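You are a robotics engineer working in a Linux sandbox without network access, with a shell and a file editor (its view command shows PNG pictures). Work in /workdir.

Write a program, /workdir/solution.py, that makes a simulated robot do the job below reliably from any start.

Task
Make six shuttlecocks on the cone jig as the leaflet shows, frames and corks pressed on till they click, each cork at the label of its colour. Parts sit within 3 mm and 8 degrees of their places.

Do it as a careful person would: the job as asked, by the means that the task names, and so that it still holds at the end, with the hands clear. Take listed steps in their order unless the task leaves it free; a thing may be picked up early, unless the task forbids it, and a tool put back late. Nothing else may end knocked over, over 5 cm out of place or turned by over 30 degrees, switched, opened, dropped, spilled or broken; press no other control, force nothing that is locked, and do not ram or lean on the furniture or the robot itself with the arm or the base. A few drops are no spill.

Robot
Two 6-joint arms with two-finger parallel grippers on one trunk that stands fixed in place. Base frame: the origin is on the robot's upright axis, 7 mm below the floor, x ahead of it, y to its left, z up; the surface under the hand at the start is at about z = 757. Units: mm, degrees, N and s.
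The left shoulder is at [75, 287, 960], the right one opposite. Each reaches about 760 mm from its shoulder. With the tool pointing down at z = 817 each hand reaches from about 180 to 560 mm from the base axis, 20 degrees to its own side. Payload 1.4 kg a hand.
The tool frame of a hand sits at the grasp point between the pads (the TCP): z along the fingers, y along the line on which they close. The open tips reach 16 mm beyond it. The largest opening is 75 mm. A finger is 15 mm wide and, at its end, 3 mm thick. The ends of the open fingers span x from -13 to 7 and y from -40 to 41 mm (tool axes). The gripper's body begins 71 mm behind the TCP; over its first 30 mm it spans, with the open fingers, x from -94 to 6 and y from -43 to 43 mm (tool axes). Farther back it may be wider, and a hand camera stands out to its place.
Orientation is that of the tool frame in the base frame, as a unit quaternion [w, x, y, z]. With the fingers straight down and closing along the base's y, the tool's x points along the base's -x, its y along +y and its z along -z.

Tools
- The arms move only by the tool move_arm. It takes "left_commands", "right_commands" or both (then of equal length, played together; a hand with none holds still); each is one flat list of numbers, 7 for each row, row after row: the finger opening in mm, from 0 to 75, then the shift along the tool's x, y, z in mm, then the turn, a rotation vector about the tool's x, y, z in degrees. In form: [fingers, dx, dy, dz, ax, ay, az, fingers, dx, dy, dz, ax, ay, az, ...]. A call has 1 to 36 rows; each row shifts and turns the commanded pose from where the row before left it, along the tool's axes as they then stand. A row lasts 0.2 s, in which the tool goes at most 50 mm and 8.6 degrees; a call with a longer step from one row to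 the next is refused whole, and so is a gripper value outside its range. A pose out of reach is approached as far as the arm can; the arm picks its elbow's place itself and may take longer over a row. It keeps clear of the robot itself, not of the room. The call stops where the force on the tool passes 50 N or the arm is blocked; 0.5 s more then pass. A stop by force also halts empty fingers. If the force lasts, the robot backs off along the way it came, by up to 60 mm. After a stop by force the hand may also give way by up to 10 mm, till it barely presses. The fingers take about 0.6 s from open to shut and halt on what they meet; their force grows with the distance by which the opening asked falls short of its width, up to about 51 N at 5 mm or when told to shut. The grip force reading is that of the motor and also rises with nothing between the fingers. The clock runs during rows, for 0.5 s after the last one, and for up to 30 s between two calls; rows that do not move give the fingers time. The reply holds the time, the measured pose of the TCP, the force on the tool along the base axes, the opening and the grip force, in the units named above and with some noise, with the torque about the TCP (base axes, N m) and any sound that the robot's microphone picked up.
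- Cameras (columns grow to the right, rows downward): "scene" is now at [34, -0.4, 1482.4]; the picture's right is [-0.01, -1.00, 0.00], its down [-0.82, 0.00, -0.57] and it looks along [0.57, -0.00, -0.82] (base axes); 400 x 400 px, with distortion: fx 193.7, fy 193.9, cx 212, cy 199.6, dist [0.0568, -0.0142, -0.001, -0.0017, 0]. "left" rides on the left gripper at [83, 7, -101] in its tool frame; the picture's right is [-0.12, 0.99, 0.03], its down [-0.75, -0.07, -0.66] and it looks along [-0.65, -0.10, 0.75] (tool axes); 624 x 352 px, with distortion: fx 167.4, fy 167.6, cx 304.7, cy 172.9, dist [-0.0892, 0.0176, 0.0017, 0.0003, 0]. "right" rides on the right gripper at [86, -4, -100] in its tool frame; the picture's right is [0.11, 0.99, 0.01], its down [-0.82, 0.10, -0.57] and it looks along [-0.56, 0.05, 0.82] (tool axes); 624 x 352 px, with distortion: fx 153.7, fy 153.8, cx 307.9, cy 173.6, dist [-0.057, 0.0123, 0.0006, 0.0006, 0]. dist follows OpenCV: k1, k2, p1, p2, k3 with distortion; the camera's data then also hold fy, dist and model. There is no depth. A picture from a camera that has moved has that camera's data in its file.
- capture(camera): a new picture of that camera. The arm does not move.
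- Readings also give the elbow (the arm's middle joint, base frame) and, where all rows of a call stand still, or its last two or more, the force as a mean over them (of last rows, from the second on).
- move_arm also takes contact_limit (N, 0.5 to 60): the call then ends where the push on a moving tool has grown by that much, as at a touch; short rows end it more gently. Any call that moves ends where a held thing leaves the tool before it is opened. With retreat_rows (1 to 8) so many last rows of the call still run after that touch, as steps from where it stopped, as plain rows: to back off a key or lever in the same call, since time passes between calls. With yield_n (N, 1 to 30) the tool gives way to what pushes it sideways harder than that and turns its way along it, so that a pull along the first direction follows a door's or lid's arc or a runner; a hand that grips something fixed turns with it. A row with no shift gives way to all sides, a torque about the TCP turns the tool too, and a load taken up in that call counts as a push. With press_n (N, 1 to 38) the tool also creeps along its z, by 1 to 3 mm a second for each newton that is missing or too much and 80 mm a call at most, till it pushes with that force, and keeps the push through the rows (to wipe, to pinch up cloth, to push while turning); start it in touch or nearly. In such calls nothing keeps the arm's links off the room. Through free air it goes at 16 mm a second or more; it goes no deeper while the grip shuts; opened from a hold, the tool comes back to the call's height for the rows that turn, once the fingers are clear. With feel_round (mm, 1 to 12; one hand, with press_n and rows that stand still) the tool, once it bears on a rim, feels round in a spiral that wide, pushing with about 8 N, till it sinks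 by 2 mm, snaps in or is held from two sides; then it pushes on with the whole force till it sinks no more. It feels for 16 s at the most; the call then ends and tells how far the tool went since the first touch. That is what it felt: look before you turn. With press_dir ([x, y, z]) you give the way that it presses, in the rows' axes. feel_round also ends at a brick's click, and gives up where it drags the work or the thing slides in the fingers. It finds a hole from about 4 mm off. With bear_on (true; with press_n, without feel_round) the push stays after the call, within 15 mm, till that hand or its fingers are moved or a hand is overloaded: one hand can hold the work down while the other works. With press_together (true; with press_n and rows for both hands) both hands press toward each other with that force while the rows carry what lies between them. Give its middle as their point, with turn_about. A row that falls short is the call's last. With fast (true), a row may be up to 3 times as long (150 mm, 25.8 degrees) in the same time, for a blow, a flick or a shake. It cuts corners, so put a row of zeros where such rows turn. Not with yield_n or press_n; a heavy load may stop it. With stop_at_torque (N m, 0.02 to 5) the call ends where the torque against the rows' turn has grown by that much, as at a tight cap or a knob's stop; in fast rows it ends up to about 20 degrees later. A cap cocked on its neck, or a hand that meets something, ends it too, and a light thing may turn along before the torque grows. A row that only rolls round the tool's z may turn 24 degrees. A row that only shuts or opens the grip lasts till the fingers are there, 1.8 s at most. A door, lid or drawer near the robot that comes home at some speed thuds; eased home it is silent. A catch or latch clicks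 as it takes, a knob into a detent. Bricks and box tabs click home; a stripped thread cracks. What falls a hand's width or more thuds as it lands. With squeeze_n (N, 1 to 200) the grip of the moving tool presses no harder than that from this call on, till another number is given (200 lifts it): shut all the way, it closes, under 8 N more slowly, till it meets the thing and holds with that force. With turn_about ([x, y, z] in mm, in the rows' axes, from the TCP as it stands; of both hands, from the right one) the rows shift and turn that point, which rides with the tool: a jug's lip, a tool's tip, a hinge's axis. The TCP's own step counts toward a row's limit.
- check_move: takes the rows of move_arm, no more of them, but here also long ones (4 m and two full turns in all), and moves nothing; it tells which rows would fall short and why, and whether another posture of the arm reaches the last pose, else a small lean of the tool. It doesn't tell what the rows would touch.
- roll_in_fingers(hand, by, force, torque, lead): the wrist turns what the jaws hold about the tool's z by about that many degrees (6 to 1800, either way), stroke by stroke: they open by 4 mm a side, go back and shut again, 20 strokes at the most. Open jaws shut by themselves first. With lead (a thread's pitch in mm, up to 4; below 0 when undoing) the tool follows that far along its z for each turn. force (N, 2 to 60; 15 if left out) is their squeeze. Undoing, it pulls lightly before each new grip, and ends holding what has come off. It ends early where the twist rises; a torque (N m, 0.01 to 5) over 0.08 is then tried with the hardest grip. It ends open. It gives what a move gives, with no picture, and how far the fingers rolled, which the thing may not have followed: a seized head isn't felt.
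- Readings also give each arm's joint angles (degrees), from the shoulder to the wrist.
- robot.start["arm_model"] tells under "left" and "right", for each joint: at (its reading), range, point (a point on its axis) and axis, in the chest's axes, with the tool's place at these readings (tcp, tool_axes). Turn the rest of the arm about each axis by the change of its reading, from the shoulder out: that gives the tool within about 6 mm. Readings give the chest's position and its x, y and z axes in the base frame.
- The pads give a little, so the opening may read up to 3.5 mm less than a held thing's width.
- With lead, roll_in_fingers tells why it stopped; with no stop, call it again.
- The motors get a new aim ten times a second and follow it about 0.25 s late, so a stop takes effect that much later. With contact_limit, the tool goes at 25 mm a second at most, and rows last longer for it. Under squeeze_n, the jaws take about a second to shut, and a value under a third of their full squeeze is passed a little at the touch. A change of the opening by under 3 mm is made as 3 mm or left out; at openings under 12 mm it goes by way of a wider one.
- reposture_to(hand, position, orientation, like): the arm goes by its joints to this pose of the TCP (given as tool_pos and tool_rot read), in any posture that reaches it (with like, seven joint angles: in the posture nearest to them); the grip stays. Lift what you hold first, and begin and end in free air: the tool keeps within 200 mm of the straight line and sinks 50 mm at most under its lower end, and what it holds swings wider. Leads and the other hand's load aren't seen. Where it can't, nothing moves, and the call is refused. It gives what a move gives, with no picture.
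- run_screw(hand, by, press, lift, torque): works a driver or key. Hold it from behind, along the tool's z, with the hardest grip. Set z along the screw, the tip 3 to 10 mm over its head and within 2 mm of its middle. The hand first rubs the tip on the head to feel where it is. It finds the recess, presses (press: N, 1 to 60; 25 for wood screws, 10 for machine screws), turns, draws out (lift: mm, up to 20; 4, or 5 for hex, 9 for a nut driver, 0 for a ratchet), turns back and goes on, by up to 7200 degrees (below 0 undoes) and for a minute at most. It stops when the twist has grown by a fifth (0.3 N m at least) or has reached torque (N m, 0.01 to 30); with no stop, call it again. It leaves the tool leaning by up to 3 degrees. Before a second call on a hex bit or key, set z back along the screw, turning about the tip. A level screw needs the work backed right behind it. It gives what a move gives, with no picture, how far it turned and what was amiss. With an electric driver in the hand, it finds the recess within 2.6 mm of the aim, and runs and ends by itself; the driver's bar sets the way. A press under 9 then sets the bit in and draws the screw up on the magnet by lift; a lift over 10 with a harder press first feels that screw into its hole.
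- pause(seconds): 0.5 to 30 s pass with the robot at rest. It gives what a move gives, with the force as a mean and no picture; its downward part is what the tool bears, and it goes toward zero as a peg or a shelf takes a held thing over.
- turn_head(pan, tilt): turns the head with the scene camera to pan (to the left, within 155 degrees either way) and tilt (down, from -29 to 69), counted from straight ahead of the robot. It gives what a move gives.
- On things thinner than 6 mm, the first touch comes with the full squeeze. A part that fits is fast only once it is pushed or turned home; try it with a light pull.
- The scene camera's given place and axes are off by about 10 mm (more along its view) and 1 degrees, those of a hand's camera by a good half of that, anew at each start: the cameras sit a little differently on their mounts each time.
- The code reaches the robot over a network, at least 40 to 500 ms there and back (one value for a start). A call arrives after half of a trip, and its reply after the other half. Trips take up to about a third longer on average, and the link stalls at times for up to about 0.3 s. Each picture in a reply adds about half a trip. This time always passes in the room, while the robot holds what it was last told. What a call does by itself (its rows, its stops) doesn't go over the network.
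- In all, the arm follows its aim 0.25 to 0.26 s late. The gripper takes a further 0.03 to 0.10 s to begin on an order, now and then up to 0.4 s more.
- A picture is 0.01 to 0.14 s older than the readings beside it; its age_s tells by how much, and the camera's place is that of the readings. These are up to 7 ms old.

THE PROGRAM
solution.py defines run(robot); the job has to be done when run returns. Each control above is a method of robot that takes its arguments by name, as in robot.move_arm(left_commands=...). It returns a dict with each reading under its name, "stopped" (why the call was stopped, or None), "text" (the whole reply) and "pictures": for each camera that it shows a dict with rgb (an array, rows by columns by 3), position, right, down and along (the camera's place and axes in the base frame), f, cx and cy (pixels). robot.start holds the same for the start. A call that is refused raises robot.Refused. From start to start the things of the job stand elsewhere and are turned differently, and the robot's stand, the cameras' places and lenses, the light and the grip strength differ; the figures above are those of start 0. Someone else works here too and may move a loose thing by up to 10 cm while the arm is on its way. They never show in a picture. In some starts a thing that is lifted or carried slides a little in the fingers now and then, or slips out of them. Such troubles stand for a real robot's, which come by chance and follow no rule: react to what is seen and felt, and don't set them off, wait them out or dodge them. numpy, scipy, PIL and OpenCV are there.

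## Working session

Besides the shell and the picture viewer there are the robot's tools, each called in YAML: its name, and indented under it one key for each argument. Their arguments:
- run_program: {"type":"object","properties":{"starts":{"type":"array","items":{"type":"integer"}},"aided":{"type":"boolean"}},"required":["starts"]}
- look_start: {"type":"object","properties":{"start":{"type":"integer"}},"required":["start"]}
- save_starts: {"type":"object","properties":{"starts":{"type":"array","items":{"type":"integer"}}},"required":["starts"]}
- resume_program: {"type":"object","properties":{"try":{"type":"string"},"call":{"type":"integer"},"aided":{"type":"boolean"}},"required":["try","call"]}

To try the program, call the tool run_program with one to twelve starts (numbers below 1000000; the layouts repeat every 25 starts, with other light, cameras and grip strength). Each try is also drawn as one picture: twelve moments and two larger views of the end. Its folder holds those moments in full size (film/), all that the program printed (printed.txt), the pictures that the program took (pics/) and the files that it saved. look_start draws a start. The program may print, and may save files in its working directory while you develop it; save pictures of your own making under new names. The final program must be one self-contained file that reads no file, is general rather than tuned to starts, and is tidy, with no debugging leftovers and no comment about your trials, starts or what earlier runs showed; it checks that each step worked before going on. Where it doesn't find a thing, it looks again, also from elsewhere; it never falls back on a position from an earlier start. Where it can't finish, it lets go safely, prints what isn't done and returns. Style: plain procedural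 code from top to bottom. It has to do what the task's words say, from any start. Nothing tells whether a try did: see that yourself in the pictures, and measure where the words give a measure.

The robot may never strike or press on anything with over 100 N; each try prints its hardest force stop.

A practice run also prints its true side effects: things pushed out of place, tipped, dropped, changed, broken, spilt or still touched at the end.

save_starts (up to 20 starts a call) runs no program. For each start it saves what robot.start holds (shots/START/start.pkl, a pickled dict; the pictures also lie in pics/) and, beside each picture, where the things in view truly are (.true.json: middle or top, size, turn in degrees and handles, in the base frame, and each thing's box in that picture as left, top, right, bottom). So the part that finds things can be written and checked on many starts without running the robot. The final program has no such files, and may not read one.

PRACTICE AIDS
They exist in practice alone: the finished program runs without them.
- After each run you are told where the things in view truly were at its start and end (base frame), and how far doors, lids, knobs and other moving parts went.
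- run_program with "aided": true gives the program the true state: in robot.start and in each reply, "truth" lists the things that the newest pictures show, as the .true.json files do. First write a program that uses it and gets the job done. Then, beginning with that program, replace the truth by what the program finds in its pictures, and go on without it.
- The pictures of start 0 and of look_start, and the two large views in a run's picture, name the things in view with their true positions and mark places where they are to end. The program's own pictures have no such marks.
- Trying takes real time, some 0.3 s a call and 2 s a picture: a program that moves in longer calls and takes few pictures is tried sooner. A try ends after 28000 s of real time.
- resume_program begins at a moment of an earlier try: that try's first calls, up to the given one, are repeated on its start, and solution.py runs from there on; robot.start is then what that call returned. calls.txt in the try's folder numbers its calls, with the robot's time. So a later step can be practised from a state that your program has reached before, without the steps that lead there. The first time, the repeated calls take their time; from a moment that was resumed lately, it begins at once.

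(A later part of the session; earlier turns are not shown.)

View /workdir/v/a.png

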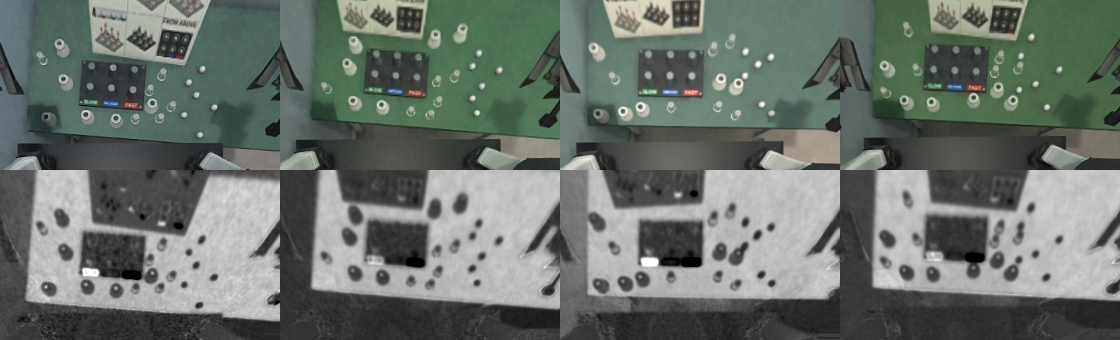

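```bash
cd /workdir && ls && wc -l src/*.py && cat src/p1_head.py src/p2*.py src/p3*.py
```

```text
all.sh
b.sh
dev.py
ds
ds.py
e1.py
e2.py
e3.py
e4.py
e5.py
e6.py
ed.py
geo.py
load.py
m.py
mk.py
mont.py
n.sh
nn.sh
old
ov.py
pics
rp.py
runs
shots
solution.py
src
st1.py
start0
t12.py
t13.py
t14.py
t15.py
t16.py
t17.py
t18.py
t20.py
t21.py
t22.py
t23.py
t24.py
t25.py
t26.py
t27.py
t28.py
t29.py
t30.py
t31.py
t32.py
t33.py
t34.py
t35.py
t36.py
t37.py
t38.py
t39.py
t40.py
t41.py
t42.py
t43.py
t44.py
t45.py
t46.py
t47.py
t48.py
t49.py
t50.py
t51.py
t52.py
t53.py
t54.py
t55.py
t56.py
t57.py
t58.py
t59.py
t60.py
t61.py
t62.py
tr.py
v
x0.py
x1.py
x2.py
x20.py
x21.py
x22.py
x3.py
x4.py
x5.py
x6.py
xr.py
  131 src/p1_head.py
  110 src/p2_kin.py
  322 src/p3_vision.py
  312 src/p4_map.py
  167 src/p5_scene.py
   78 src/p6_move.py
  205 src/p7_plan.py
  428 src/p8_job.py
 1753 total
"""Builds six shuttlecocks on the cone jig: all crowns, then all frames, then all corks.

The arms' readings are off by millimetres and degrees, so every picture is matched with drawn
models of the parts, and a Kalman filter keeps both a map of the table and the arms' errors.
Places are in the table frame: x and y as in the base frame, z = 0 on the table top.
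Lengths are in mm. Sizes of the work are nominal and get multiplied by the estimated scale.
"""
from itertools import combinations
from types import SimpleNamespace

import cv2
import numpy as np
from scipy import ndimage
from scipy.optimize import linear_sum_assignment
from scipy.spatial.transform import Rotation

HANDS = ('left', 'right')
SIDE = {'left': 1, 'right': -1}
KINDS = ('crown', 'frame', 'cork')
COLOURS = ('red', 'green', 'blue')
UP = np.array([0., 0., 1.])

# Bodies of revolution, drawn from the bottom up. A layer is (form, lower radius, lower height,
# upper radius, upper height, brightness of its side, brightness of its top).
LAYERS = {
    'crown': [('skirt', 31.3, 2.8, 21.5, 27.9, .6, .6), ('drum', 20.9, 27.9, 20.9, 36.6, .7, 1.),
              ('drum', 16.7, 36.6, 16.7, 39.9, .8, 1.), ('well', 11.9, 32.5, 11.9, 39.9, .5, 0.)],
    'frame': [('ring', 19.8, 0., 19.8, 2.8, 1.1, 1.1), ('ribs', 19., 2.5, 12.3, 34., .25, .25),
              ('skirt', 13.6, 27.5, 12.3, 34.5, .55, .55), ('drum', 12.4, 34., 12.3, 34.5, .7, .8),
              ('drum', 5.55, 34.5, 5.55, 40.6, .65, .8)],
    'cork': [('drum', 13.35, .05, 13.35, 5.85, -.05, .6), ('dome', 13.08, 5.85, 13.08, 9.83, .9, .9)],
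    'cone': [('skirt', 26.8, .3, 15.65, 28.6, .15, .15), ('drum', 15.65, 28.6, 15.65, 33.6, .1, .7)],
    'label': [('label', 37., 0., 37., 0., 1., .7)],
}
MARK = {'crown': 37., 'frame': 20., 'cork': 12., 'cone': 33.6, 'label': 0.}  # height measured
RADIUS = {'crown': 32., 'frame': 20., 'cork': 13.5}
HEIGHT = {'crown': 40., 'frame': 40.6, 'cork': 23.}
RING_BORE = 17.6
LABEL_HALF = (11.15, 34.85)
TEXT_HALF = (6.9, 30.6)

# The jig, from the middle of its six cones.
PLATE_TOP = 12.4
PLATE_MIDDLE = np.array([-11., 0.])
PLATE_HALF = np.array([106., 149.])
CONE_ROWS = (45., -45.)
CONE_COLUMNS = (95., 0., -95.)
LABEL_ROW = -97.5
SEATED = {'cone': PLATE_TOP, 'crown': 14.2, 'frame': 50.6, 'cork': 85.7}  # height of each foot when home
ENTERED = {'crown': 2.9, 'frame': 3.2, 'cork': 3.3}  # at most this much higher before the press
PERCHED = {'crown': 5.2, 'frame': 4.6, 'cork': 5.6}  # higher by this when it stands on the rim

LEAFLET_LEAN = np.radians(27)

# Ways to look over the table: the head's pan and tilt, and x, y, z and tilt of the waiting hands.
OUTLOOKS = ((0, 58, {'left': (260, 320, 310, 25), 'right': (260, -400, 310, 25)}),
            (-12, 52, {'left': (330, 330, 400, 50), 'right': (170, -530, 330, 25)}),
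            (10, 63, {'left': (220, 325, 320, 28), 'right': (240, -520, 400, 45)}))

# The arms.
SHOULDER_HEIGHT = 960.
UPPER_ARM = 264.
FOREARM = np.array([245., 0., 60.])
STRAIGHT_ELBOW = np.arctan2(FOREARM[2], FOREARM[0])
WRIST = 74.
WRIST_TO_TCP = np.array([-44., 0., -166.3])
FLIP = np.diag([-1., 1., -1.])
STIFFNESS = np.array([75., 72., 72., 9.3, 9.3, 9.3]) * 1000  # N mm per radian
TRIM_LIMIT = .15  # radians; the most by which a joint makes up for an error of the arm's base
FRICTION = np.radians([.12, .5, .25, .15, .15, .15])
SHIVER = np.radians([.35, .75, -.7, .45, .45, .4])

# Gripping: crowns by the collar, frames by the peg with the tips on the hub, and corks by their
# straight side with the tips on the table.
TIP_CORNER = np.array([7., 0., 15.3])
TIP_HEIGHT = {'crown': 29.3, 'frame': 34.5, 'cork': 0.}
TIP_RISE = {'crown': 3., 'frame': 0., 'cork': 12.}  # how much higher the tips still get a hold
SQUEEZE = {'crown': 20., 'frame': 200., 'cork': 200.}
GRIP_WIDTH = {'crown': 41., 'frame': 10.1, 'cork': 25.5}
OPEN_WIDTH = {'crown': 57., 'frame': 17.5, 'cork': 41.}
TILTS = tuple(range(12, 61, 4))
PECKS = ((0, 0), (0, 0), (1.4, 0), (-1.4, 0), (.7, 1.2), (-.7, -1.2), (-.7, 1.2), (.7, -1.2), (2.8, 0), (-2.8, 0),
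         (2.1, 1.2), (-2.1, -1.2), (-2.1, 1.2), (2.1, -1.2))
PRESS_FORCES = (5., 10., 14., 18., 21., 24., 27., 30., 33., 36., 39.)
WRIST_STRAIN = .3  # radians; not far beyond this the arm counts as blocked

# Outline of the two fingers as the hand camera sees it: tool x, distance from the pad, tool z.
FINGERS = np.array([
    [[3.3, 25.3, -68.2], [5.6, 23.8, -50.6], [6.3, 7.5, -12.6], [5.8, 2.9, 15.], [4.5, .7, 17.],
     [-8., -.1, 13.4], [-49.7, 2.1, -35.6]],
    [[6.2, 25.2, -60.6], [6.4, 25., -54.5], [6.3, 7.5, -12.4], [6.2, 2.6, 15.], [4.9, .4, 16.],
     [-7., -.1, 13.9], [-52.9, 2.2, -40.5]]])

# Layout of the filter's state, and of each arm's share of it.
SCALE = 0
TABLE = 1
JIG = slice(2, 5)
SCENE = slice(5, 11)
ARM = {'left': slice(11, 38), 'right': slice(38, 65)}
FIRST_SPOT = 65
MOST_PARTS = 24
BASE, JOINTS, SAG, MOUNT, PLAY = (slice(0, 6), slice(6, 12), slice(12, 15), slice(15, 21),
                                  slice(21, 27))

S = SimpleNamespace()  # what is known so far in this run


def rot(vector):
    return cv2.Rodrigues(np.asarray(vector, float))[0]


def turn_of(matrix):
    return Rotation.from_matrix(matrix).as_rotvec()


def length(vector):
    return float(np.linalg.norm(vector))


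def unit(vector):
    return vector / (length(vector) + 1e-12)


def blur(image, sigma):
    return cv2.GaussianBlur(image, (0, 0), sigma, borderType=cv2.BORDER_REPLICATE)


def disc_kernel(radius):
    return cv2.getStructuringElement(cv2.MORPH_ELLIPSE, (2 * radius + 1, 2 * radius + 1))


# ---------------------------------------------------------------- kinematics

def shoulder(hand):
    return np.array([60., 300. * SIDE[hand], SHOULDER_HEIGHT])


def tool_axes(yaw, tilt):
    """Fingers down and leaning by tilt toward the bearing yaw, closing on a level line."""
    return rot([0, 0, np.radians(yaw)]) @ rot([0, np.radians(180 - tilt), 0])


def bearing(hand, point):
    way = point[:2] - shoulder(hand)[:2]
    return np.degrees(np.arctan2(way[1], way[0]))


def chain(hand, q):
    """For six joint angles in radians: the joints' pivots and axes, and the tool's pose."""
    swing = rot([0, 0, q[0]])
    upper = swing @ rot([0, q[1], 0])
    fore = upper @ rot([0, q[2] - np.pi / 2, 0])
    wrist = fore @ rot([0, q[3] - np.pi / 2, 0])
    flange = wrist @ rot([q[4], 0, 0]) @ rot([0, 0, q[5]])
    pivots = np.cumsum([shoulder(hand), 20 * swing[:, 0], UPPER_ARM * upper[:, 2], fore @ FOREARM,
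                        -WRIST * wrist[:, 2], np.zeros(3)], 0)
    hinges = np.array([UP, swing[:, 1], swing[:, 1], swing[:, 1], wrist[:, 0], flange[:, 2]])
    return pivots, hinges, pivots[-1] + flange @ WRIST_TO_TCP, flange @ FLIP


def forward(hand, q):
    return chain(hand, q)[2:]


def jacobian(hand, q, point):
    """How a point that rides on the tool shifts, and how the tool turns, with each joint."""
    pivots, hinges = chain(hand, q)[:2]
    return np.hstack([np.cross(hinges, point - pivots), hinges]).T


def inverse(hand, place, axes):
    """Joint angles for a tool pose in the base frame, and the reach left over."""
    flange = axes @ FLIP
    w = place - flange @ WRIST_TO_TCP - shoulder(hand)
    swing = np.arctan2(w[1], w[0])
    m = rot([0, 0, -swing]) @ flange
    pitch = np.arctan2(m[0, 2], m[2, 2])
    out, up = np.hypot(w[0], w[1]) - 20 + WRIST * np.sin(pitch), w[2] + WRIST * np.cos(pitch)
    fore, span = length(FOREARM), np.hypot(out, up)
    bend = np.arccos(np.clip((span ** 2 - UPPER_ARM ** 2 - fore ** 2) / (2 * UPPER_ARM * fore), -1, 1))
    lift = np.arctan2(out, up) - np.arctan2(fore * np.sin(bend), UPPER_ARM + fore * np.cos(bend))
    elbow = bend + STRAIGHT_ELBOW
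    q = np.array([swing, lift, elbow, pitch + np.pi - lift - elbow,
                  -np.arcsin(np.clip(m[1, 2], -1, 1)), np.arctan2(m[1, 0], m[1, 1])])
    return q, UPPER_ARM + fore - span


def read_joints(hand, reply):
    a = reply[hand + '_joint angles']
    side = SIDE[hand]
    return np.radians([-side * a[0], a[1], a[3], a[4], side * (a[5] - 90), side * a[6]])


def read_pose(hand, reply):
    w, x, y, z = reply[hand + '_tool_rot']
    return np.array(reply[hand + '_tool_pos'], float), Rotation.from_quat([x, y, z, w]).as_matrix()


def joint_errors(x, hand, q):
    """By how much the true joint angles differ from the readings q."""
    errors = x[ARM[hand]]
    loads = np.array([np.sin(q[1]), np.cos(q[1] + q[2] - np.pi / 2) - 1, np.sin(q[1] + q[2] + q[3])])
    trim = np.linalg.lstsq(jacobian(hand, q, shoulder(hand)), errors[BASE], rcond=None)[0]
    trim *= TRIM_LIMIT / max(TRIM_LIMIT, np.abs(trim).max())
    return errors[JOINTS] + errors[PLAY] + np.r_[0, errors[SAG] * loads, 0, 0] + trim


def corrected(x, hand, q, place, axes):
    """The true tool pose in the table frame, for a pose as it is read at the joint angles q."""
    read_place, read_axes = forward(hand, q)
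    true_place, true_axes = forward(hand, q + joint_errors(x, hand, q))
    return place - read_place + true_place - x[TABLE] * UP, true_axes @ read_axes.T @ axes


def joints_for(hand, place, axes):
    """The joint readings at which the tool truly has a pose, and the reach left over."""
    true_q, spare = inverse(hand, place + S.x[TABLE] * UP, axes)
    q = true_q.copy()
    for _ in range(5):
        q[2] = max(q[2], STRAIGHT_ELBOW + .05)
        q = true_q - joint_errors(S.x, hand, q)
    return q, spare


def as_read(hand, place, axes):
    """What the readings will say when the tool truly has this pose in the table frame."""
    return forward(hand, joints_for(hand, place, axes)[0])


def tool_pose(hand):
    return corrected(S.x, hand, read_joints(hand, S.reply), *read_pose(hand, S.reply))


def spare_reach(hand, place, axes):
    """How much farther the arm could stretch at this pose; below zero if it can't get there."""
    q, spare = joints_for(hand, place, axes)
    if np.any(np.abs(np.degrees(q)) > [140, 113, 158, 84, 80, 110]):
        return -100.
    return min(spare, 64 * max(q[2] - STRAIGHT_ELBOW, 0) ** 2)


# ---------------------------------------------------------------- matching models with pictures

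def make_lens(picture):
    matrix = np.array([[picture['f'], 0, picture['cx']],
                       [0, picture.get('fy', picture['f']), picture['cy']], [0, 0, 1.]])
    dist = np.array(picture.get('dist', np.zeros(5)), float)
    rows, columns = picture['rgb'].shape[:2]
    grid = np.stack(np.meshgrid(np.arange(columns), np.arange(rows)), -1).astype(float)
    flat = cv2.undistortPointsIter(grid.reshape(-1, 1, 2), matrix, dist, None, None, (3, 60, 1e-9))
    rays = np.dstack([flat.reshape(rows, columns, 2), np.ones((rows, columns))])
    rays /= np.linalg.norm(rays, axis=2, keepdims=True)
    return SimpleNamespace(matrix=matrix, dist=dist, rays=rays.astype(np.float32),
                           size=np.array([columns, rows]), f=picture['f'])


def pixel(lens, points):
    """Column and row of points given in the camera's frame."""
    z = np.maximum(points[..., 2], np.hypot(points[..., 0], points[..., 1]) / 3.3 + 1e-6)
    x, y = points[..., 0] / z, points[..., 1] / z
    k1, k2, p1, p2, k3 = lens.dist
    r2 = np.minimum(x * x + y * y, 7.)
    gain = 1 + r2 * (k1 + r2 * (k2 + r2 * k3))
    bent = np.stack([x * gain + 2 * p1 * x * y + p2 * (r2 + 2 * x * x),
                     y * gain + p1 * (r2 + 2 * y * y) + 2 * p2 * x * y], -1)
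    return bent * np.diag(lens.matrix)[:2] + lens.matrix[:2, 2]


def ray(lens, uv):
    return unit(cv2.getRectSubPix(lens.rays, (1, 1), (float(uv[0]), float(uv[1])))[0, 0].astype(float))


def shape_of(kind):
    """A kind's layers, with heights counted from its mark."""
    return [(form, r0, h0 - MARK[kind], r1, h1 - MARK[kind], side, top)
            for form, r0, h0, r1, h1, side, top in LAYERS[kind]]


def stack_shape(level):
    """The layers of the first parts of a shuttlecock, with heights from the crown's mark."""
    rise = {kind: SEATED[kind] - SEATED['crown'] - MARK['crown'] for kind in KINDS}
    return [(form, r0, h0 + rise[kind], r1, h1 + rise[kind], side, top)
            for kind in KINDS[:level] for form, r0, h0, r1, h1, side, top in LAYERS[kind]]


def outline(lens, shape, centre, axes):
    """Pixels whose hull encloses a shape; centre and axes are in the camera's frame."""
    rings = [ring for layer in shape for ring in (layer[1:3], layer[3:5])]
    if shape[-1][0] == 'dome':
        radius, height = rings[-1]
        rings += [(radius * np.cos(a), height + radius * np.sin(a)) for a in (.5, 1., 1.5)]
    a = np.linspace(0, 2 * np.pi, 16, endpoint=False)
    points = np.vstack([np.c_[r * np.cos(a), r * np.sin(a), a * 0 + h] for r, h in rings])
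    if shape[0][0] == 'label':
        points[:, 0] = np.clip(points[:, 0], -LABEL_HALF[0], LABEL_HALF[0])
    return pixel(lens, centre + S.x[SCALE] * points @ axes.T)


def window(lens, pixels, margin):
    low = np.clip(np.floor(pixels.min(0) - margin).astype(int), 0, lens.size)
    high = np.clip(np.ceil(pixels.max(0) + margin + 1).astype(int), 0, lens.size)
    return slice(low[1], high[1]), slice(low[0], high[0])


def hide(free, pixels, margin=2):
    hull = cv2.convexHull(np.round(pixels).astype(np.int32))
    cv2.fillConvexPoly(free, hull, 0)
    cv2.polylines(free, [hull], True, 0, 2 * margin + 1)


def inside(distance):
    """Share of each pixel in which a signed distance is below zero."""
    slope = np.hypot(*np.gradient(distance))
    return np.clip(.5 - distance / np.maximum(slope, 1e-6), 0, 1)


def draw(shape, rays, centre, axes):
    """The faces of a shape as [coverage, usual brightness, shading terms]."""
    eye = (-(centre @ axes) / S.x[SCALE]).astype(np.float32)
    rays = rays @ axes.astype(np.float32)
    dx, dy, dz = np.moveaxis(rays, 2, 0)
    if shape[0][0] == 'label':
        x, y = eye[0] - dx * eye[2] / np.minimum(dz, -.02), eye[1] - dy * eye[2] / np.minimum(dz, -.02)
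        label, text = (inside(x - a) * inside(-x - a) * inside(np.abs(y) - b) for a, b in (LABEL_HALF, TEXT_HALF))
        return [[label - text, 1., [y / LABEL_HALF[1]]], [text, .7, [y / LABEL_HALF[1]]]]
    level, steep = np.hypot(dx, dy) + 1e-6, np.maximum(np.abs(dz), .06)
    miss = np.abs(eye[0] * dy - eye[1] * dx) / level
    nearest = eye[2] - dz * (eye[0] * dx + eye[1] * dy) / level ** 2
    slant, above = (level / steep) ** 2, eye[2] > 0
    across = unit(np.float32([eye[1], -eye[0], 0]))

    def circle(r, h):
        return inside(np.hypot(miss, (h - nearest) * level / steep) - r)

    def offsets(r, h):
        start = eye - np.float32([0, 0, h])
        offset = (start - rays * (rays @ start)[..., None]) / r
        return offset @ across, offset @ np.cross(unit(start), across)

    layers = []
    for form, r0, h0, r1, h1, side, top in shape if above else shape[::-1]:
        taper = (r1 - r0) / (h1 - h0)
        h = np.clip(nearest + taper * miss / np.sqrt(slant * np.maximum(slant - taper ** 2, 1e-12)), h0, h1)
        cover = circle(r0 + taper * (h - h0), h)
        u, v = np.clip(offsets((r0 + r1) / 2, h1 if form == 'dome' else (h0 + h1) / 2), -1.5, 1.5)
        if form == 'well':
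            cover = circle(r1, h1)
            through = np.minimum(cover, circle(r0, h0))
            new = [[cover - through, side, [u]], [through, top, [v]]]
        elif form == 'ring':
            cover = np.maximum(cover - np.minimum(circle(RING_BORE, h0), circle(RING_BORE, h1)), 0)
            new = [[cover, side, [u, v]]]
        elif form == 'ribs':
            new = [[cover * (1 - layers[-1][0][0]), side, [u * u]]]
            cover = 0
        elif form == 'dome':
            cover = np.maximum(cover, inside(np.hypot(u, v) - 1) * inside(v - .15))
            new = [[cover, side, [u, v, np.sqrt(np.maximum(1.05 - u * u - v * v, .05))]]]
        elif form == 'skirt':
            new = [[cover, side, [u, v, u * u]]]
        else:
            lid = np.minimum(circle(r1, h1) if above else circle(r0, h0), cover)
            new = [[cover - lid, side, [u]], [lid, top, [u, v]]]
        for face in sum(layers, []):
            face[0] = face[0] * (1 - cover)
        layers.append(new)
    return sum(layers if above else layers[::-1], [])


def template(faces):
    return blur(sum(cover * grey for cover, grey, _ in faces).astype(np.float32), .8)


def shading_terms(faces):
    return np.dstack([cover * term for cover, _, terms in faces for term in [1] + terms]).astype(np.float32)


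def detail(image, sigma):
    return image - blur(image, sigma)


def free_detail(image, free):
    """The fine detail of the free pixels, untouched by what covers the others."""
    mask = free.astype(np.float32)
    return (image - blur(image * mask[..., None], 2.5) / (blur(mask, 2.5)[..., None] + 1e-6)) * mask[..., None]


def match_map(view, shape, centre, axes, radius):
    """Correlation of the drawn shape with the picture, for shifts of up to radius pixels."""
    rows, columns = window(view.lens, outline(view.lens, shape, centre, axes), 3)
    rays = view.lens.rays[rows, columns]
    if min(rays.shape[:2]) < 6:
        return np.zeros((2 * radius + 1, 2 * radius + 1), np.float32)
    image = view.vivid if shape[0][0] == 'label' else view.bright
    padded = cv2.copyMakeBorder(image, radius, radius, radius, radius, cv2.BORDER_CONSTANT)
    area = padded[rows.start:rows.stop + 2 * radius, columns.start:columns.stop + 2 * radius]
    return cv2.matchTemplate(area, detail(template(draw(shape, rays, centre, axes)), 4), cv2.TM_CCOEFF_NORMED)


def search(view, shape, centre, axes, radius):
    """The centre, moved across the picture to where the shape matches best."""
    scores = match_map(view, shape, centre, axes, radius)
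    dv, du = np.mgrid[-radius:radius + 1, -radius:radius + 1]
    best = np.argmax(scores - .1 * (du ** 2 + dv ** 2) / radius ** 2)
    return ray(view.lens, pixel(view.lens, centre) + [du.flat[best], dv.flat[best]]) * length(centre)


def fit(view, free, shape, centre, axes, freedoms=3):
    """Fits a shape to the picture to a fraction of a pixel, each face with a colour of its own.

    The freedoms are, in this order: two across the picture, the distance, and two of tilt.
    Gives its centre and axes in the camera's frame, their covariance, and the share of the
    picture's detail that the shape explains; or None if too little of it is in free view.
    """
    lens, distance = view.lens, length(centre)
    area = window(lens, outline(lens, shape, centre, axes), 5)
    rays = lens.rays[area]
    if min(rays.shape[:2]) < 8:
        return None
    data = free_detail((view.chroma if shape[0][0] == 'label' else view.rgb)[area], free[area])
    crisp = draw(shape, rays, centre, axes)[shape[0][0] == 'skirt':]
    near = cv2.dilate((sum(face[0] for face in crisp) > .3).astype(np.uint8), disc_kernel(3)) > 0
    used = near & (free[area] > 0)
    if used.sum() < max(30, .45 * near.sum()):
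        return None
    along = centre / distance
    across = unit(np.cross([0, 1, 0], along))
    steps = np.zeros((5, 6))
    steps[:3, :3] = np.array([across * .2 / lens.f, np.cross(along, across) * .2 / lens.f, along * .01]) * distance
    steps[3:, 3:] = .01 * axes.T[:2]
    steps, leash = steps[:freedoms], 1 / np.array([15., 15., 3., 15., 15.])[:freedoms] ** 2
    wanted, weight, total = data[used], np.ones(used.sum()), np.zeros(len(steps))
    for _ in range(2 + 2 * freedoms):
        terms = shading_terms(draw(shape, rays, centre, axes))
        basis = free_detail(blur(terms, .7), free[area])[used].astype(float)
        for _ in range(2):
            weighted = basis * weight[:, None]
            solver = np.linalg.solve(weighted.T @ basis + .02 * np.eye(basis.shape[1]), weighted.T)
            colours = solver @ wanted
            rest = wanted - basis @ colours
            energy = np.zeros(used.shape, np.float32)
            energy[used] = (rest ** 2).sum(1)
            energy = blur(energy, 1.)[used]
            weight = 1 / (1 + energy / (4 * np.median(energy) + 1e-6))
        slopes = []
        for step in steps:
            change = shading_terms(draw(shape, rays, centre + step[:3], rot(step[3:]) @ axes)) - terms
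            slope = free_detail(blur(change @ colours.astype(np.float32), .7), free[area])[used]
            slopes.append(slope - basis @ (solver @ slope))
        slopes = np.array(slopes)
        noise = 10 * weight @ (rest ** 2).sum(1) / weight.sum() + 1e-6
        information = np.einsum('n,knc,lnc->kl', weight, slopes, slopes) / noise
        pull = np.einsum('n,knc,nc->k', weight, slopes, rest) / noise
        move = np.linalg.solve(information + np.diag(leash), pull - leash * total)
        move *= min(1, 5 / (np.abs(move).max() + 1e-9))
        total += move
        centre, axes = centre + move @ steps[:, :3], rot(move @ steps[:, 3:]) @ axes
        if np.abs(move).max() < .1:
            break
    score = 1 - (rest ** 2).sum() / ((wanted ** 2).sum() + 1e-6)
    spread = steps.T @ np.linalg.inv(information + 1e-4 * np.eye(len(steps))) @ steps
    sideways = .15 ** 2 + (.15 * distance / lens.f) ** 2
    spread[:3, :3] += sideways * np.eye(3) + (.008 * distance / max(score, .2)) ** 2 * np.outer(along, along)
    return SimpleNamespace(centre=centre, axes=axes, spread=spread, score=score)


def recognised(shape, match):
    """Whether a fit is good enough; close up, feathers and print show that the models lack."""
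    return bool(match) and match.score > min(.5, length(match.centre) / (19 * shape[0][1]))


def pattern_of(rgb, mask):
    return unit(np.tanh(10 * free_detail(np.log(np.maximum(blur(rgb, .6), 0) + 12), mask)).ravel())


def take_imprint(view, shape, centre, axes):
    """How a part in the fingers looks, and the points in the camera's frame that its pixels show."""
    area = window(view.lens, outline(view.lens, shape, centre, axes), 2)
    faces = draw([layer for layer in shape if layer[0] != 'ribs'], view.lens.rays[area], centre, axes)
    mask = (sum(face[0] for face in faces) > .3).astype(np.uint8)
    mask = cv2.dilate(mask, disc_kernel(int(shape[0][0] == 'ring'))) * free_pixels(view)[area]
    return SimpleNamespace(points=view.lens.rays[area] * (length(centre) - 8), mask=mask,
                           pattern=pattern_of(view.rgb[area], mask))


def likeness_to(imprint, view, shift):
    """How well a picture shows the part of an imprint, shifted in the camera's frame."""
    pixels = pixel(view.lens, imprint.points + shift).astype(np.float32)
    return imprint.pattern @ pattern_of(cv2.remap(view.rgb, pixels, None, cv2.INTER_CUBIC), imprint.mask)


def finger_corners(hand, opening):
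    """The outline of both fingers in the tool frame."""
    signs = np.array([[SIDE[hand]], [-SIDE[hand]]])
    return np.stack([FINGERS[..., 0], signs * (FINGERS[..., 1] + opening / 2), FINGERS[..., 2]], -1)


def mount_of(hand, error):
    place, axes = S.mount[hand]
    return place + error[:3], rot(error[3:]) @ axes


def finger_edges(hand, opening, error):
    """Pixels along the fingers' outline and their outward normals, for a given mount error."""
    points, ways = [], []
    for corners in finger_corners(hand, opening):
        for a, b, count in zip(corners, corners[1:], (4, 10, 5, 2, 4, 10)):
            points.append(a + np.outer(np.arange(1, count + 1) / (count + 1), b - a))
            ways.append(np.tile((b - a) * np.sign(corners[0, 1]), (count, 1)))
    place, axes = mount_of(hand, error)
    points, ways = np.vstack(points) - place, np.vstack(ways)
    pixels = pixel(S.lens[hand], points @ axes)
    along = pixel(S.lens[hand], (points + .01 * ways) @ axes) - pixels
    return pixels, along[:, ::-1] * [-1, 1] / np.linalg.norm(along, axis=1, keepdims=True)


def rise_across(image, pixels, normals, shifts):
    def sample(extra):
        spots = pixels[:, None] + normals[:, None] * (shifts + extra)[:, None]
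        return ndimage.map_coordinates(image, [spots[..., 1], spots[..., 0]], order=1, mode='nearest')
    return sample(.7) - sample(-.7)


def find_mount(hand, views):
    """The error of the hand camera's given mount, from where it sees the open fingers."""
    opening = views[0].opening
    images = [blur(view.rgb[..., 1], .6) for view in views]
    coarse = np.log(blur(np.mean(images, 0), 2.) + 10)
    span = np.arange(-16., 17., 2.)
    guesses = [np.array([x, y, z, 0, 0, 0]) for x in span for y in span for z in span]
    error = max(guesses, key=lambda guess: np.minimum(
        rise_across(coarse, *finger_edges(hand, opening, guess), np.zeros(1)), .2).sum())
    sigma = np.array([6., 6., 6., .008, .008, .008])
    for reach in (5., 4., 3., 2., 2., 2.):
        pixels, normals = finger_edges(hand, opening, error)
        shifts = np.arange(-reach, reach + .01, .1)
        rises = np.vstack([rise_across(image, pixels, normals, shifts) for image in images])
        rises = ndimage.gaussian_filter1d(rises, 3, axis=1)
        found = shifts[rises.argmax(1)]
        weight = ((rises.max(1) > 6) & (np.abs(found) < reach - .05)) / (.01 * reach ** 3 + found ** 2)
        slopes = np.stack([((finger_edges(hand, opening, error + step)[0] - pixels) * normals).sum(1)
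                           for step in np.diag(sigma * .01)], 1) * 100
        slopes = np.tile(slopes, (len(images), 1))
        weighted = .25 * slopes.T * weight
        error = error + sigma * np.linalg.solve(weighted @ slopes + np.eye(6), weighted @ found - error / sigma)
    return error


def free_pixels(view):
    """Mask of the pixels that the gripper doesn't cover."""
    free = np.zeros(view.rgb.shape[:2], np.uint8)
    free[2:-2, 2:-2] = 1
    if view.camera in HANDS:
        place, axes = mount_of(view.camera, S.x[ARM[view.camera]][MOUNT])
        for corners in finger_corners(view.camera, view.opening):
            pixels = pixel(view.lens, (np.vstack([corners, corners[-1] - [15, 0, 25]]) - place) @ axes)
            hide(free, pixels[2:])
            hide(free, pixels[[0, 1, 2, 6, 7]])
        body = np.array([[x, y, z] for x in (-60, 6) for y in (-45, 45) for z in (-68, -130)])
        hide(free, pixel(view.lens, (body - place) @ axes))
    return free
```

```bash
cd /workdir && cat src/p4*.py
```

```text
# ---------------------------------------------------------------- the map

def prior_spread():
    arm = np.r_[14, 7, 6, np.radians([.4, 1.2, 1.]), np.radians([1, .8, .8, 3.5, 3, 3]),
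                np.radians([.25, .3, .3]), .5, .35, .4, np.radians([.2, .2, .2]), play_spread()]
    sigma = np.r_[.06, 12, 20, 20, .1, 8, 8, 15, np.radians([1, 1, 1]), arm, arm, [.6] * 12, [30] * 2 * MOST_PARTS]
    return np.diag(sigma ** 2)


def play_spread():
    return np.radians([.12, .07, .07, .12, .12, .15])


def begin(robot):
    S.robot, S.reply = robot, robot.start
    S.P = prior_spread()
    S.x = np.zeros(len(S.P))
    S.x[[SCALE, TABLE]] = 1., 750.
    S.lens, S.mount = {}, {}
    S.held = S.busy = S.leaflet = None
    S.opening = {hand: 75. for hand in HANDS}
    S.aim, S.clicks = {hand: read_pose(hand, S.reply) for hand in HANDS}, 0
    S.label_hues = {column: np.zeros(3) for column in CONE_COLUMNS}
    S.last_joints = {hand: np.zeros(6) for hand in HANDS}
    spots = (slice(at, at + 2) for at in range(FIRST_SPOT, len(S.x), 2))
    S.seats = [SimpleNamespace(row=row, column=column, level=0, seen=0, failures=0, spot=next(spots))
               for row in CONE_ROWS for column in CONE_COLUMNS]
    S.spots, S.parts, S.strays, S.stale, S.outlook = list(spots), [], [], False, 0
    for hand in HANDS:
        S.x[ARM[hand]][SAG] = np.radians([.4, .2, .4])
        picture = robot.start['pictures'][hand]
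        place, axes = read_pose(hand, robot.start)
        S.mount[hand] = axes.T @ (picture['position'] - place), axes.T @ camera_axes(picture)


def camera_axes(picture):
    return np.array([picture['right'], picture['down'], picture['along']], float).T


def capture(camera):
    picture = S.robot.capture(camera=camera)['pictures'][camera]
    if camera not in S.lens:
        S.lens[camera] = make_lens(picture)
    rgb = np.asarray(picture['rgb'], np.float32)
    chroma = rgb - rgb.mean(2, keepdims=True)
    view = SimpleNamespace(camera=camera, lens=S.lens[camera], rgb=rgb, chroma=chroma,
                           bright=detail(rgb[..., 0], 4), vivid=detail(np.linalg.norm(chroma, axis=2), 4),
                           place=np.array(picture['position'], float), axes=camera_axes(picture))
    if camera in HANDS:
        view.joints, view.opening = read_joints(camera, S.reply), S.reply[camera + '_opening']
    return view


def camera_pose(x, view):
    """Where the camera truly was, in the table frame."""
    if view.camera == 'scene':
        return view.place + x[SCENE][:3] - x[TABLE] * UP, rot(x[SCENE][3:]) @ view.axes
    hand = view.camera
    axes = view.axes @ S.mount[hand][1].T
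    place, axes = corrected(x, hand, view.joints, view.place - axes @ S.mount[hand][0], axes)
    offset, turn = mount_of(hand, x[ARM[hand]][MOUNT])
    return place + axes @ offset, axes @ turn


def on_level(view, uv, height):
    """The point at a height over the table that a pixel shows."""
    eye, axes = camera_pose(S.x, view)
    way = axes @ ray(view.lens, uv)
    return eye + way * (height - eye[2]) / min(way[2], -.01)


def on_jig(x, point):
    return np.r_[x[JIG][:2], 0] + rot([0, 0, x[JIG][2]]) @ point * x[SCALE]


def seat_place(x, seat, height):
    return on_jig(x, [seat.row, seat.column, height]) + np.r_[x[seat.spot], 0] * (seat.level > 0)


def part_place(x, part, height=0.):
    return np.r_[x[part.spot], height * x[SCALE]]


def enter(part, place, sigma):
    """Enters a part in the map as standing at this place."""
    part.spot = next(spot for spot in S.spots if all(spot != other.spot for other in S.parts))
    part.misses, part.sightings, part.known = 0, 0, False
    S.parts.append(part)
    S.x[part.spot] = place[:2]
    loosen(part.spot, sigma)


def forget(part):
    S.parts = [other for other in S.parts if other is not part]


def landmarks():
    """Everything in the map that a picture can be matched with."""
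    marks = [SimpleNamespace(part=part, seat=None, shape=shape_of(part.kind), height=MARK[part.kind])
             for part in S.parts]
    for seat in S.seats:
        shape, height = shape_of('cone'), PLATE_TOP + MARK['cone']
        if seat.level:
            shape, height = stack_shape(seat.level), SEATED['crown'] + MARK['crown']
        marks.append(SimpleNamespace(part=None, seat=seat, shape=shape, height=height))
    return marks + [SimpleNamespace(part=None, seat=None, shape=shape_of('label'), column=column)
                    for column in CONE_COLUMNS]


def mark_places(x, marks):
    return np.array([part_place(x, mark.part, mark.height) if mark.part
                     else seat_place(x, mark.seat, mark.height) if mark.seat
                     else on_jig(x, [LABEL_ROW, mark.column, PLATE_TOP]) for mark in marks])


def expected(x, view, marks):
    """Where marks lie in the camera's frame, and how that changes with the state."""
    eye, axes = camera_pose(x, view)
    places = mark_places(x, marks)
    centres = (places - eye) @ axes
    slopes = np.zeros((len(marks), 3, len(x)))
    own = range(len(x))[ARM.get(view.camera, SCENE)]
    for i in [*range(JIG.stop), *own]:
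        moved = x.copy()
        moved[i] += 1e-5
        if i in own or i == TABLE:
            new_eye, new_axes = camera_pose(moved, view)
            slopes[..., i] = ((places - new_eye) @ new_axes - centres) * 1e5
        else:
            slopes[..., i] = (mark_places(moved, marks) - places) @ axes * 1e5
    for slope, mark in zip(slopes, marks):
        if mark.part or (mark.seat and mark.seat.level):
            slope[:, (mark.part or mark.seat).spot] = axes[:2].T
    return centres, slopes


def loosen(indices, sigma, keep=0.):
    """Forgets (all but the share keep of) what is known about some entries of the state."""
    S.P[indices, :] *= keep
    S.P[:, indices] *= keep
    S.P[indices, indices] += np.diag(np.ones(indices.stop - indices.start) * sigma ** 2 * (1 - keep ** 2))


def update(view, marks):
    """Robust Kalman update with the fitted marks; gives those that agree with the rest."""
    if not marks:
        return []
    seen = np.array([mark.fit.centre for mark in marks]) / S.x[SCALE]
    whiten = np.array([np.linalg.inv(np.linalg.cholesky(mark.fit.spread[:3, :3])) for mark in marks])
    x, weight = S.x, np.ones(len(marks))
    for _ in range(3):
        centres, slopes = expected(x, view, marks)
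        slopes[..., SCALE] -= seen
        slopes = (whiten @ slopes).reshape(-1, len(x))
        news = np.einsum('nij,nj->ni', whiten, seen * x[SCALE] - centres).ravel() + slopes @ (x - S.x)
        shared = slopes @ S.P
        for _ in range(5):
            gain = np.linalg.solve(shared @ slopes.T + np.diag(np.repeat(1 / weight, 3)), shared).T
            misfit = ((news - slopes @ (gain @ news)).reshape(-1, 3) ** 2).sum(1)
            weight = 1 / (1 + misfit / 5)
        x = S.x + gain @ news
    S.x, S.P = x, S.P - gain @ shared
    S.P = (S.P + S.P.T) / 2
    return [mark for mark, value in zip(marks, misfit) if value < 25]


def in_picture(view, centre):
    middle = view.lens.size / 2
    return centre[2] > .2 * length(centre) and np.all(np.abs(pixel(view.lens, centre) - middle) < middle - 8)


def best_turn(view, marks):
    """The turn of the camera that lines all marks up with the picture at once."""
    span = np.radians(np.arange(-12, 12.1, .75))
    turns = Rotation.from_rotvec(np.stack(np.meshgrid(span, span, span), -1).reshape(-1, 3)).as_matrix()
    votes = np.zeros(len(turns))
    for mark in marks:
        scores = np.maximum(match_map(view, mark.shape, mark.centre, mark.axes, 60), 0) ** 3
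        shift = pixel(view.lens, turns @ mark.centre) - pixel(view.lens, mark.centre)
        u, v = np.clip(np.round(shift).astype(int) + 60, 0, 120).T
        votes += blur(cv2.dilate(scores, disc_kernel(4)), 1.5)[v, u]
    return turns[np.argmax(votes)]


def match_marks(view, free):
    """Fits the marks that are in clear view, the nearest first; gives those that were tried."""
    marks, free = landmarks(), free.copy()
    axes = camera_pose(S.x, view)[1].T @ rot([0, 0, S.x[JIG][2]])
    for mark, centre, slope in zip(marks, *expected(S.x, view, marks)):
        across = np.cross(unit(centre), slope.T).T
        mark.centre, mark.axes, mark.fit = centre, axes, None
        mark.doubt = np.sqrt(np.trace(across @ S.P @ across.T)) * view.lens.f / length(centre)
        mark.clear = (length(centre) < (480 if view.camera in HANDS else 1500)
                      and (unit(centre) @ axes[:, 2] < -.17 or mark.shape[-1][0] == 'dome' and length(centre) < 220)
                      and in_picture(view, centre))
    marks = sorted((mark for mark in marks if mark.centre[2] > .2 * length(mark.centre)),
                   key=lambda mark: length(mark.centre))
    clear = [mark for mark in marks if mark.clear]
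    adrift = len(clear) >= 4 and min(mark.doubt for mark in clear) > 4 and view.camera in HANDS
    turn = best_turn(view, clear) if adrift else np.eye(3)
    for mark in marks:
        centre, mark.axes = turn @ mark.centre, turn @ mark.axes
        if mark.clear:
            radius = 8 if adrift else int(np.clip(3 * mark.doubt + 1, 3, min(24, 22 * view.lens.f / length(centre))))
            mark.fit = fit(view, free, mark.shape, search(view, mark.shape, centre, mark.axes, radius), mark.axes)
            if mark.fit and length(pixel(view.lens, mark.fit.centre) - pixel(view.lens, centre)) > 2:
                mark.fit = max(mark.fit, fit(view, free, mark.shape, centre, mark.axes) or mark.fit,
                               key=lambda match: match.score)
        mark.found = recognised(mark.shape, mark.fit)
        if mark.found:
            centre = mark.fit.centre
            if mark.part and mark.part.kind == 'cork' or mark.shape[0][0] == 'label':
                mark.hue = hue_of(view, free, mark.shape, centre, mark.axes)
        if mark.shape[0][0] != 'label':
            hide(free, outline(view.lens, mark.shape, centre, mark.axes), 1)
    return [mark for mark in marks if mark.fit]


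def observe(view, free=None):
    """Matches the map with a picture and updates it; gives the marks that were recognised."""
    free = free_pixels(view) if free is None else free
    if view.camera in HANDS:
        hand = view.camera
        keep = np.exp(-length(view.joints - S.last_joints[hand]) / .3) * .8
        play = slice(ARM[hand].start + PLAY.start, ARM[hand].stop)
        S.x[play] *= keep
        loosen(play, play_spread(), keep)
        S.last_joints[hand] = view.joints
    marks = match_marks(view, free)
    if view.camera in HANDS and len(marks) > 2 and np.mean([mark.found for mark in marks]) < .5:
        loosen(play, 8 * play_spread())
        marks = match_marks(view, free)
    agreed = update(view, [mark for mark in marks if mark.found])
    for mark in marks:
        if mark.part and length(mark.centre) < 350:
            mark.part.misses += 1
    for mark in agreed:
        if mark.part:
            mark.part.misses = 0
            mark.part.sightings += view.camera in HANDS
            mark.part.hue = mark.part.hue + getattr(mark, 'hue', 0)
        elif not mark.seat:
            S.label_hues[mark.column] += mark.hue
    for part, other in combinations(S.parts, 2):
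        if part.kind == other.kind and length(S.x[part.spot] - S.x[other.spot]) < RADIUS[part.kind]:
            forget(other)
            S.stale = True
    return agreed


def probe(view, shape, place, reach, freedoms):
    """Looks for an upright shape near a place; gives its fit, with the place found, or None."""
    eye, axes = camera_pose(S.x, view)
    centre = (place - eye) @ axes
    if length(centre) > 320 or not in_picture(view, centre):
        return None
    start = search(view, shape, centre, axes.T, int(reach * view.lens.f / length(centre)) + 1)
    match = fit(view, free_pixels(view), shape, start, axes.T, freedoms)
    if not recognised(shape, match):
        return None
    match.place, match.likeness = eye + axes @ match.centre, match_map(view, shape, match.centre, axes.T, 1).max()
    return match


def identify(view, part):
    """Finds out which kind of part stands about where this one is mapped; tells whether any does."""
    options = []
    for kind in KINDS:
        place = part_place(S.x, part, MARK[kind])
        for reach in (5, 20):
            match = probe(view, shape_of(kind), place, reach, 3)
            if match and match.likeness > .3 and abs(match.place[2] - place[2]) < 7:
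                options.append((match.score + match.likeness - .05 * abs(match.place[2] - place[2]), kind, match.place))
    if options:
        _, kind, place = max(options, key=lambda option: option[0])
        if kind != part.kind or length(place[:2] - S.x[part.spot]) > 4:
            say('IDENTIFIED', part.kind, kind, S.x[part.spot], place[:2])
            forget(part)
            part.kind, part.hue = kind, np.zeros(3)
            enter(part, place, 4.)
            observe(view)
    return bool(options) and any(other is part for other in S.parts)


def level_seen(view, seat):
    """How many parts a picture shows on a cone, or None if it doesn't tell."""
    for level, kind in reversed(list(enumerate(('cone', *KINDS)))):
        solid = [layer for layer in shape_of(kind) if layer[0] not in ('ring', 'ribs')]
        place = seat_place(S.x, seat, SEATED[kind] + MARK[kind])
        match = probe(view, solid, place, 4, 2)
        if match and length(match.place - place) < 4.5:
            return level
    return None


def hue_of(view, free, shape, centre, axes):
    """Votes for red, green and blue from a cork's stripe or a label, more for a better view."""
    area = window(view.lens, outline(view.lens, shape, centre, axes), 5)
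    faces = draw(shape, view.lens.rays[area], centre, axes)
    first, last = (np.maximum(blur(face[0], .7) - .5, 0) ** 2 * free[area] for face in (faces[0], faces[-1]))
    if min(first.sum(), last.sum()) < .05:
        return np.zeros(3)
    colour = np.tensordot(first, view.rgb[area], 2) / first.sum()
    if shape[0][0] != 'label':
        colour = colour * last.sum() / np.tensordot(last, view.rgb[area] + 1, 2)
    return (colour / colour.mean() - 1) * first.sum()


def colour_of(hue):
    return COLOURS[np.argmax(hue)] if length(hue) > .1 else None
```

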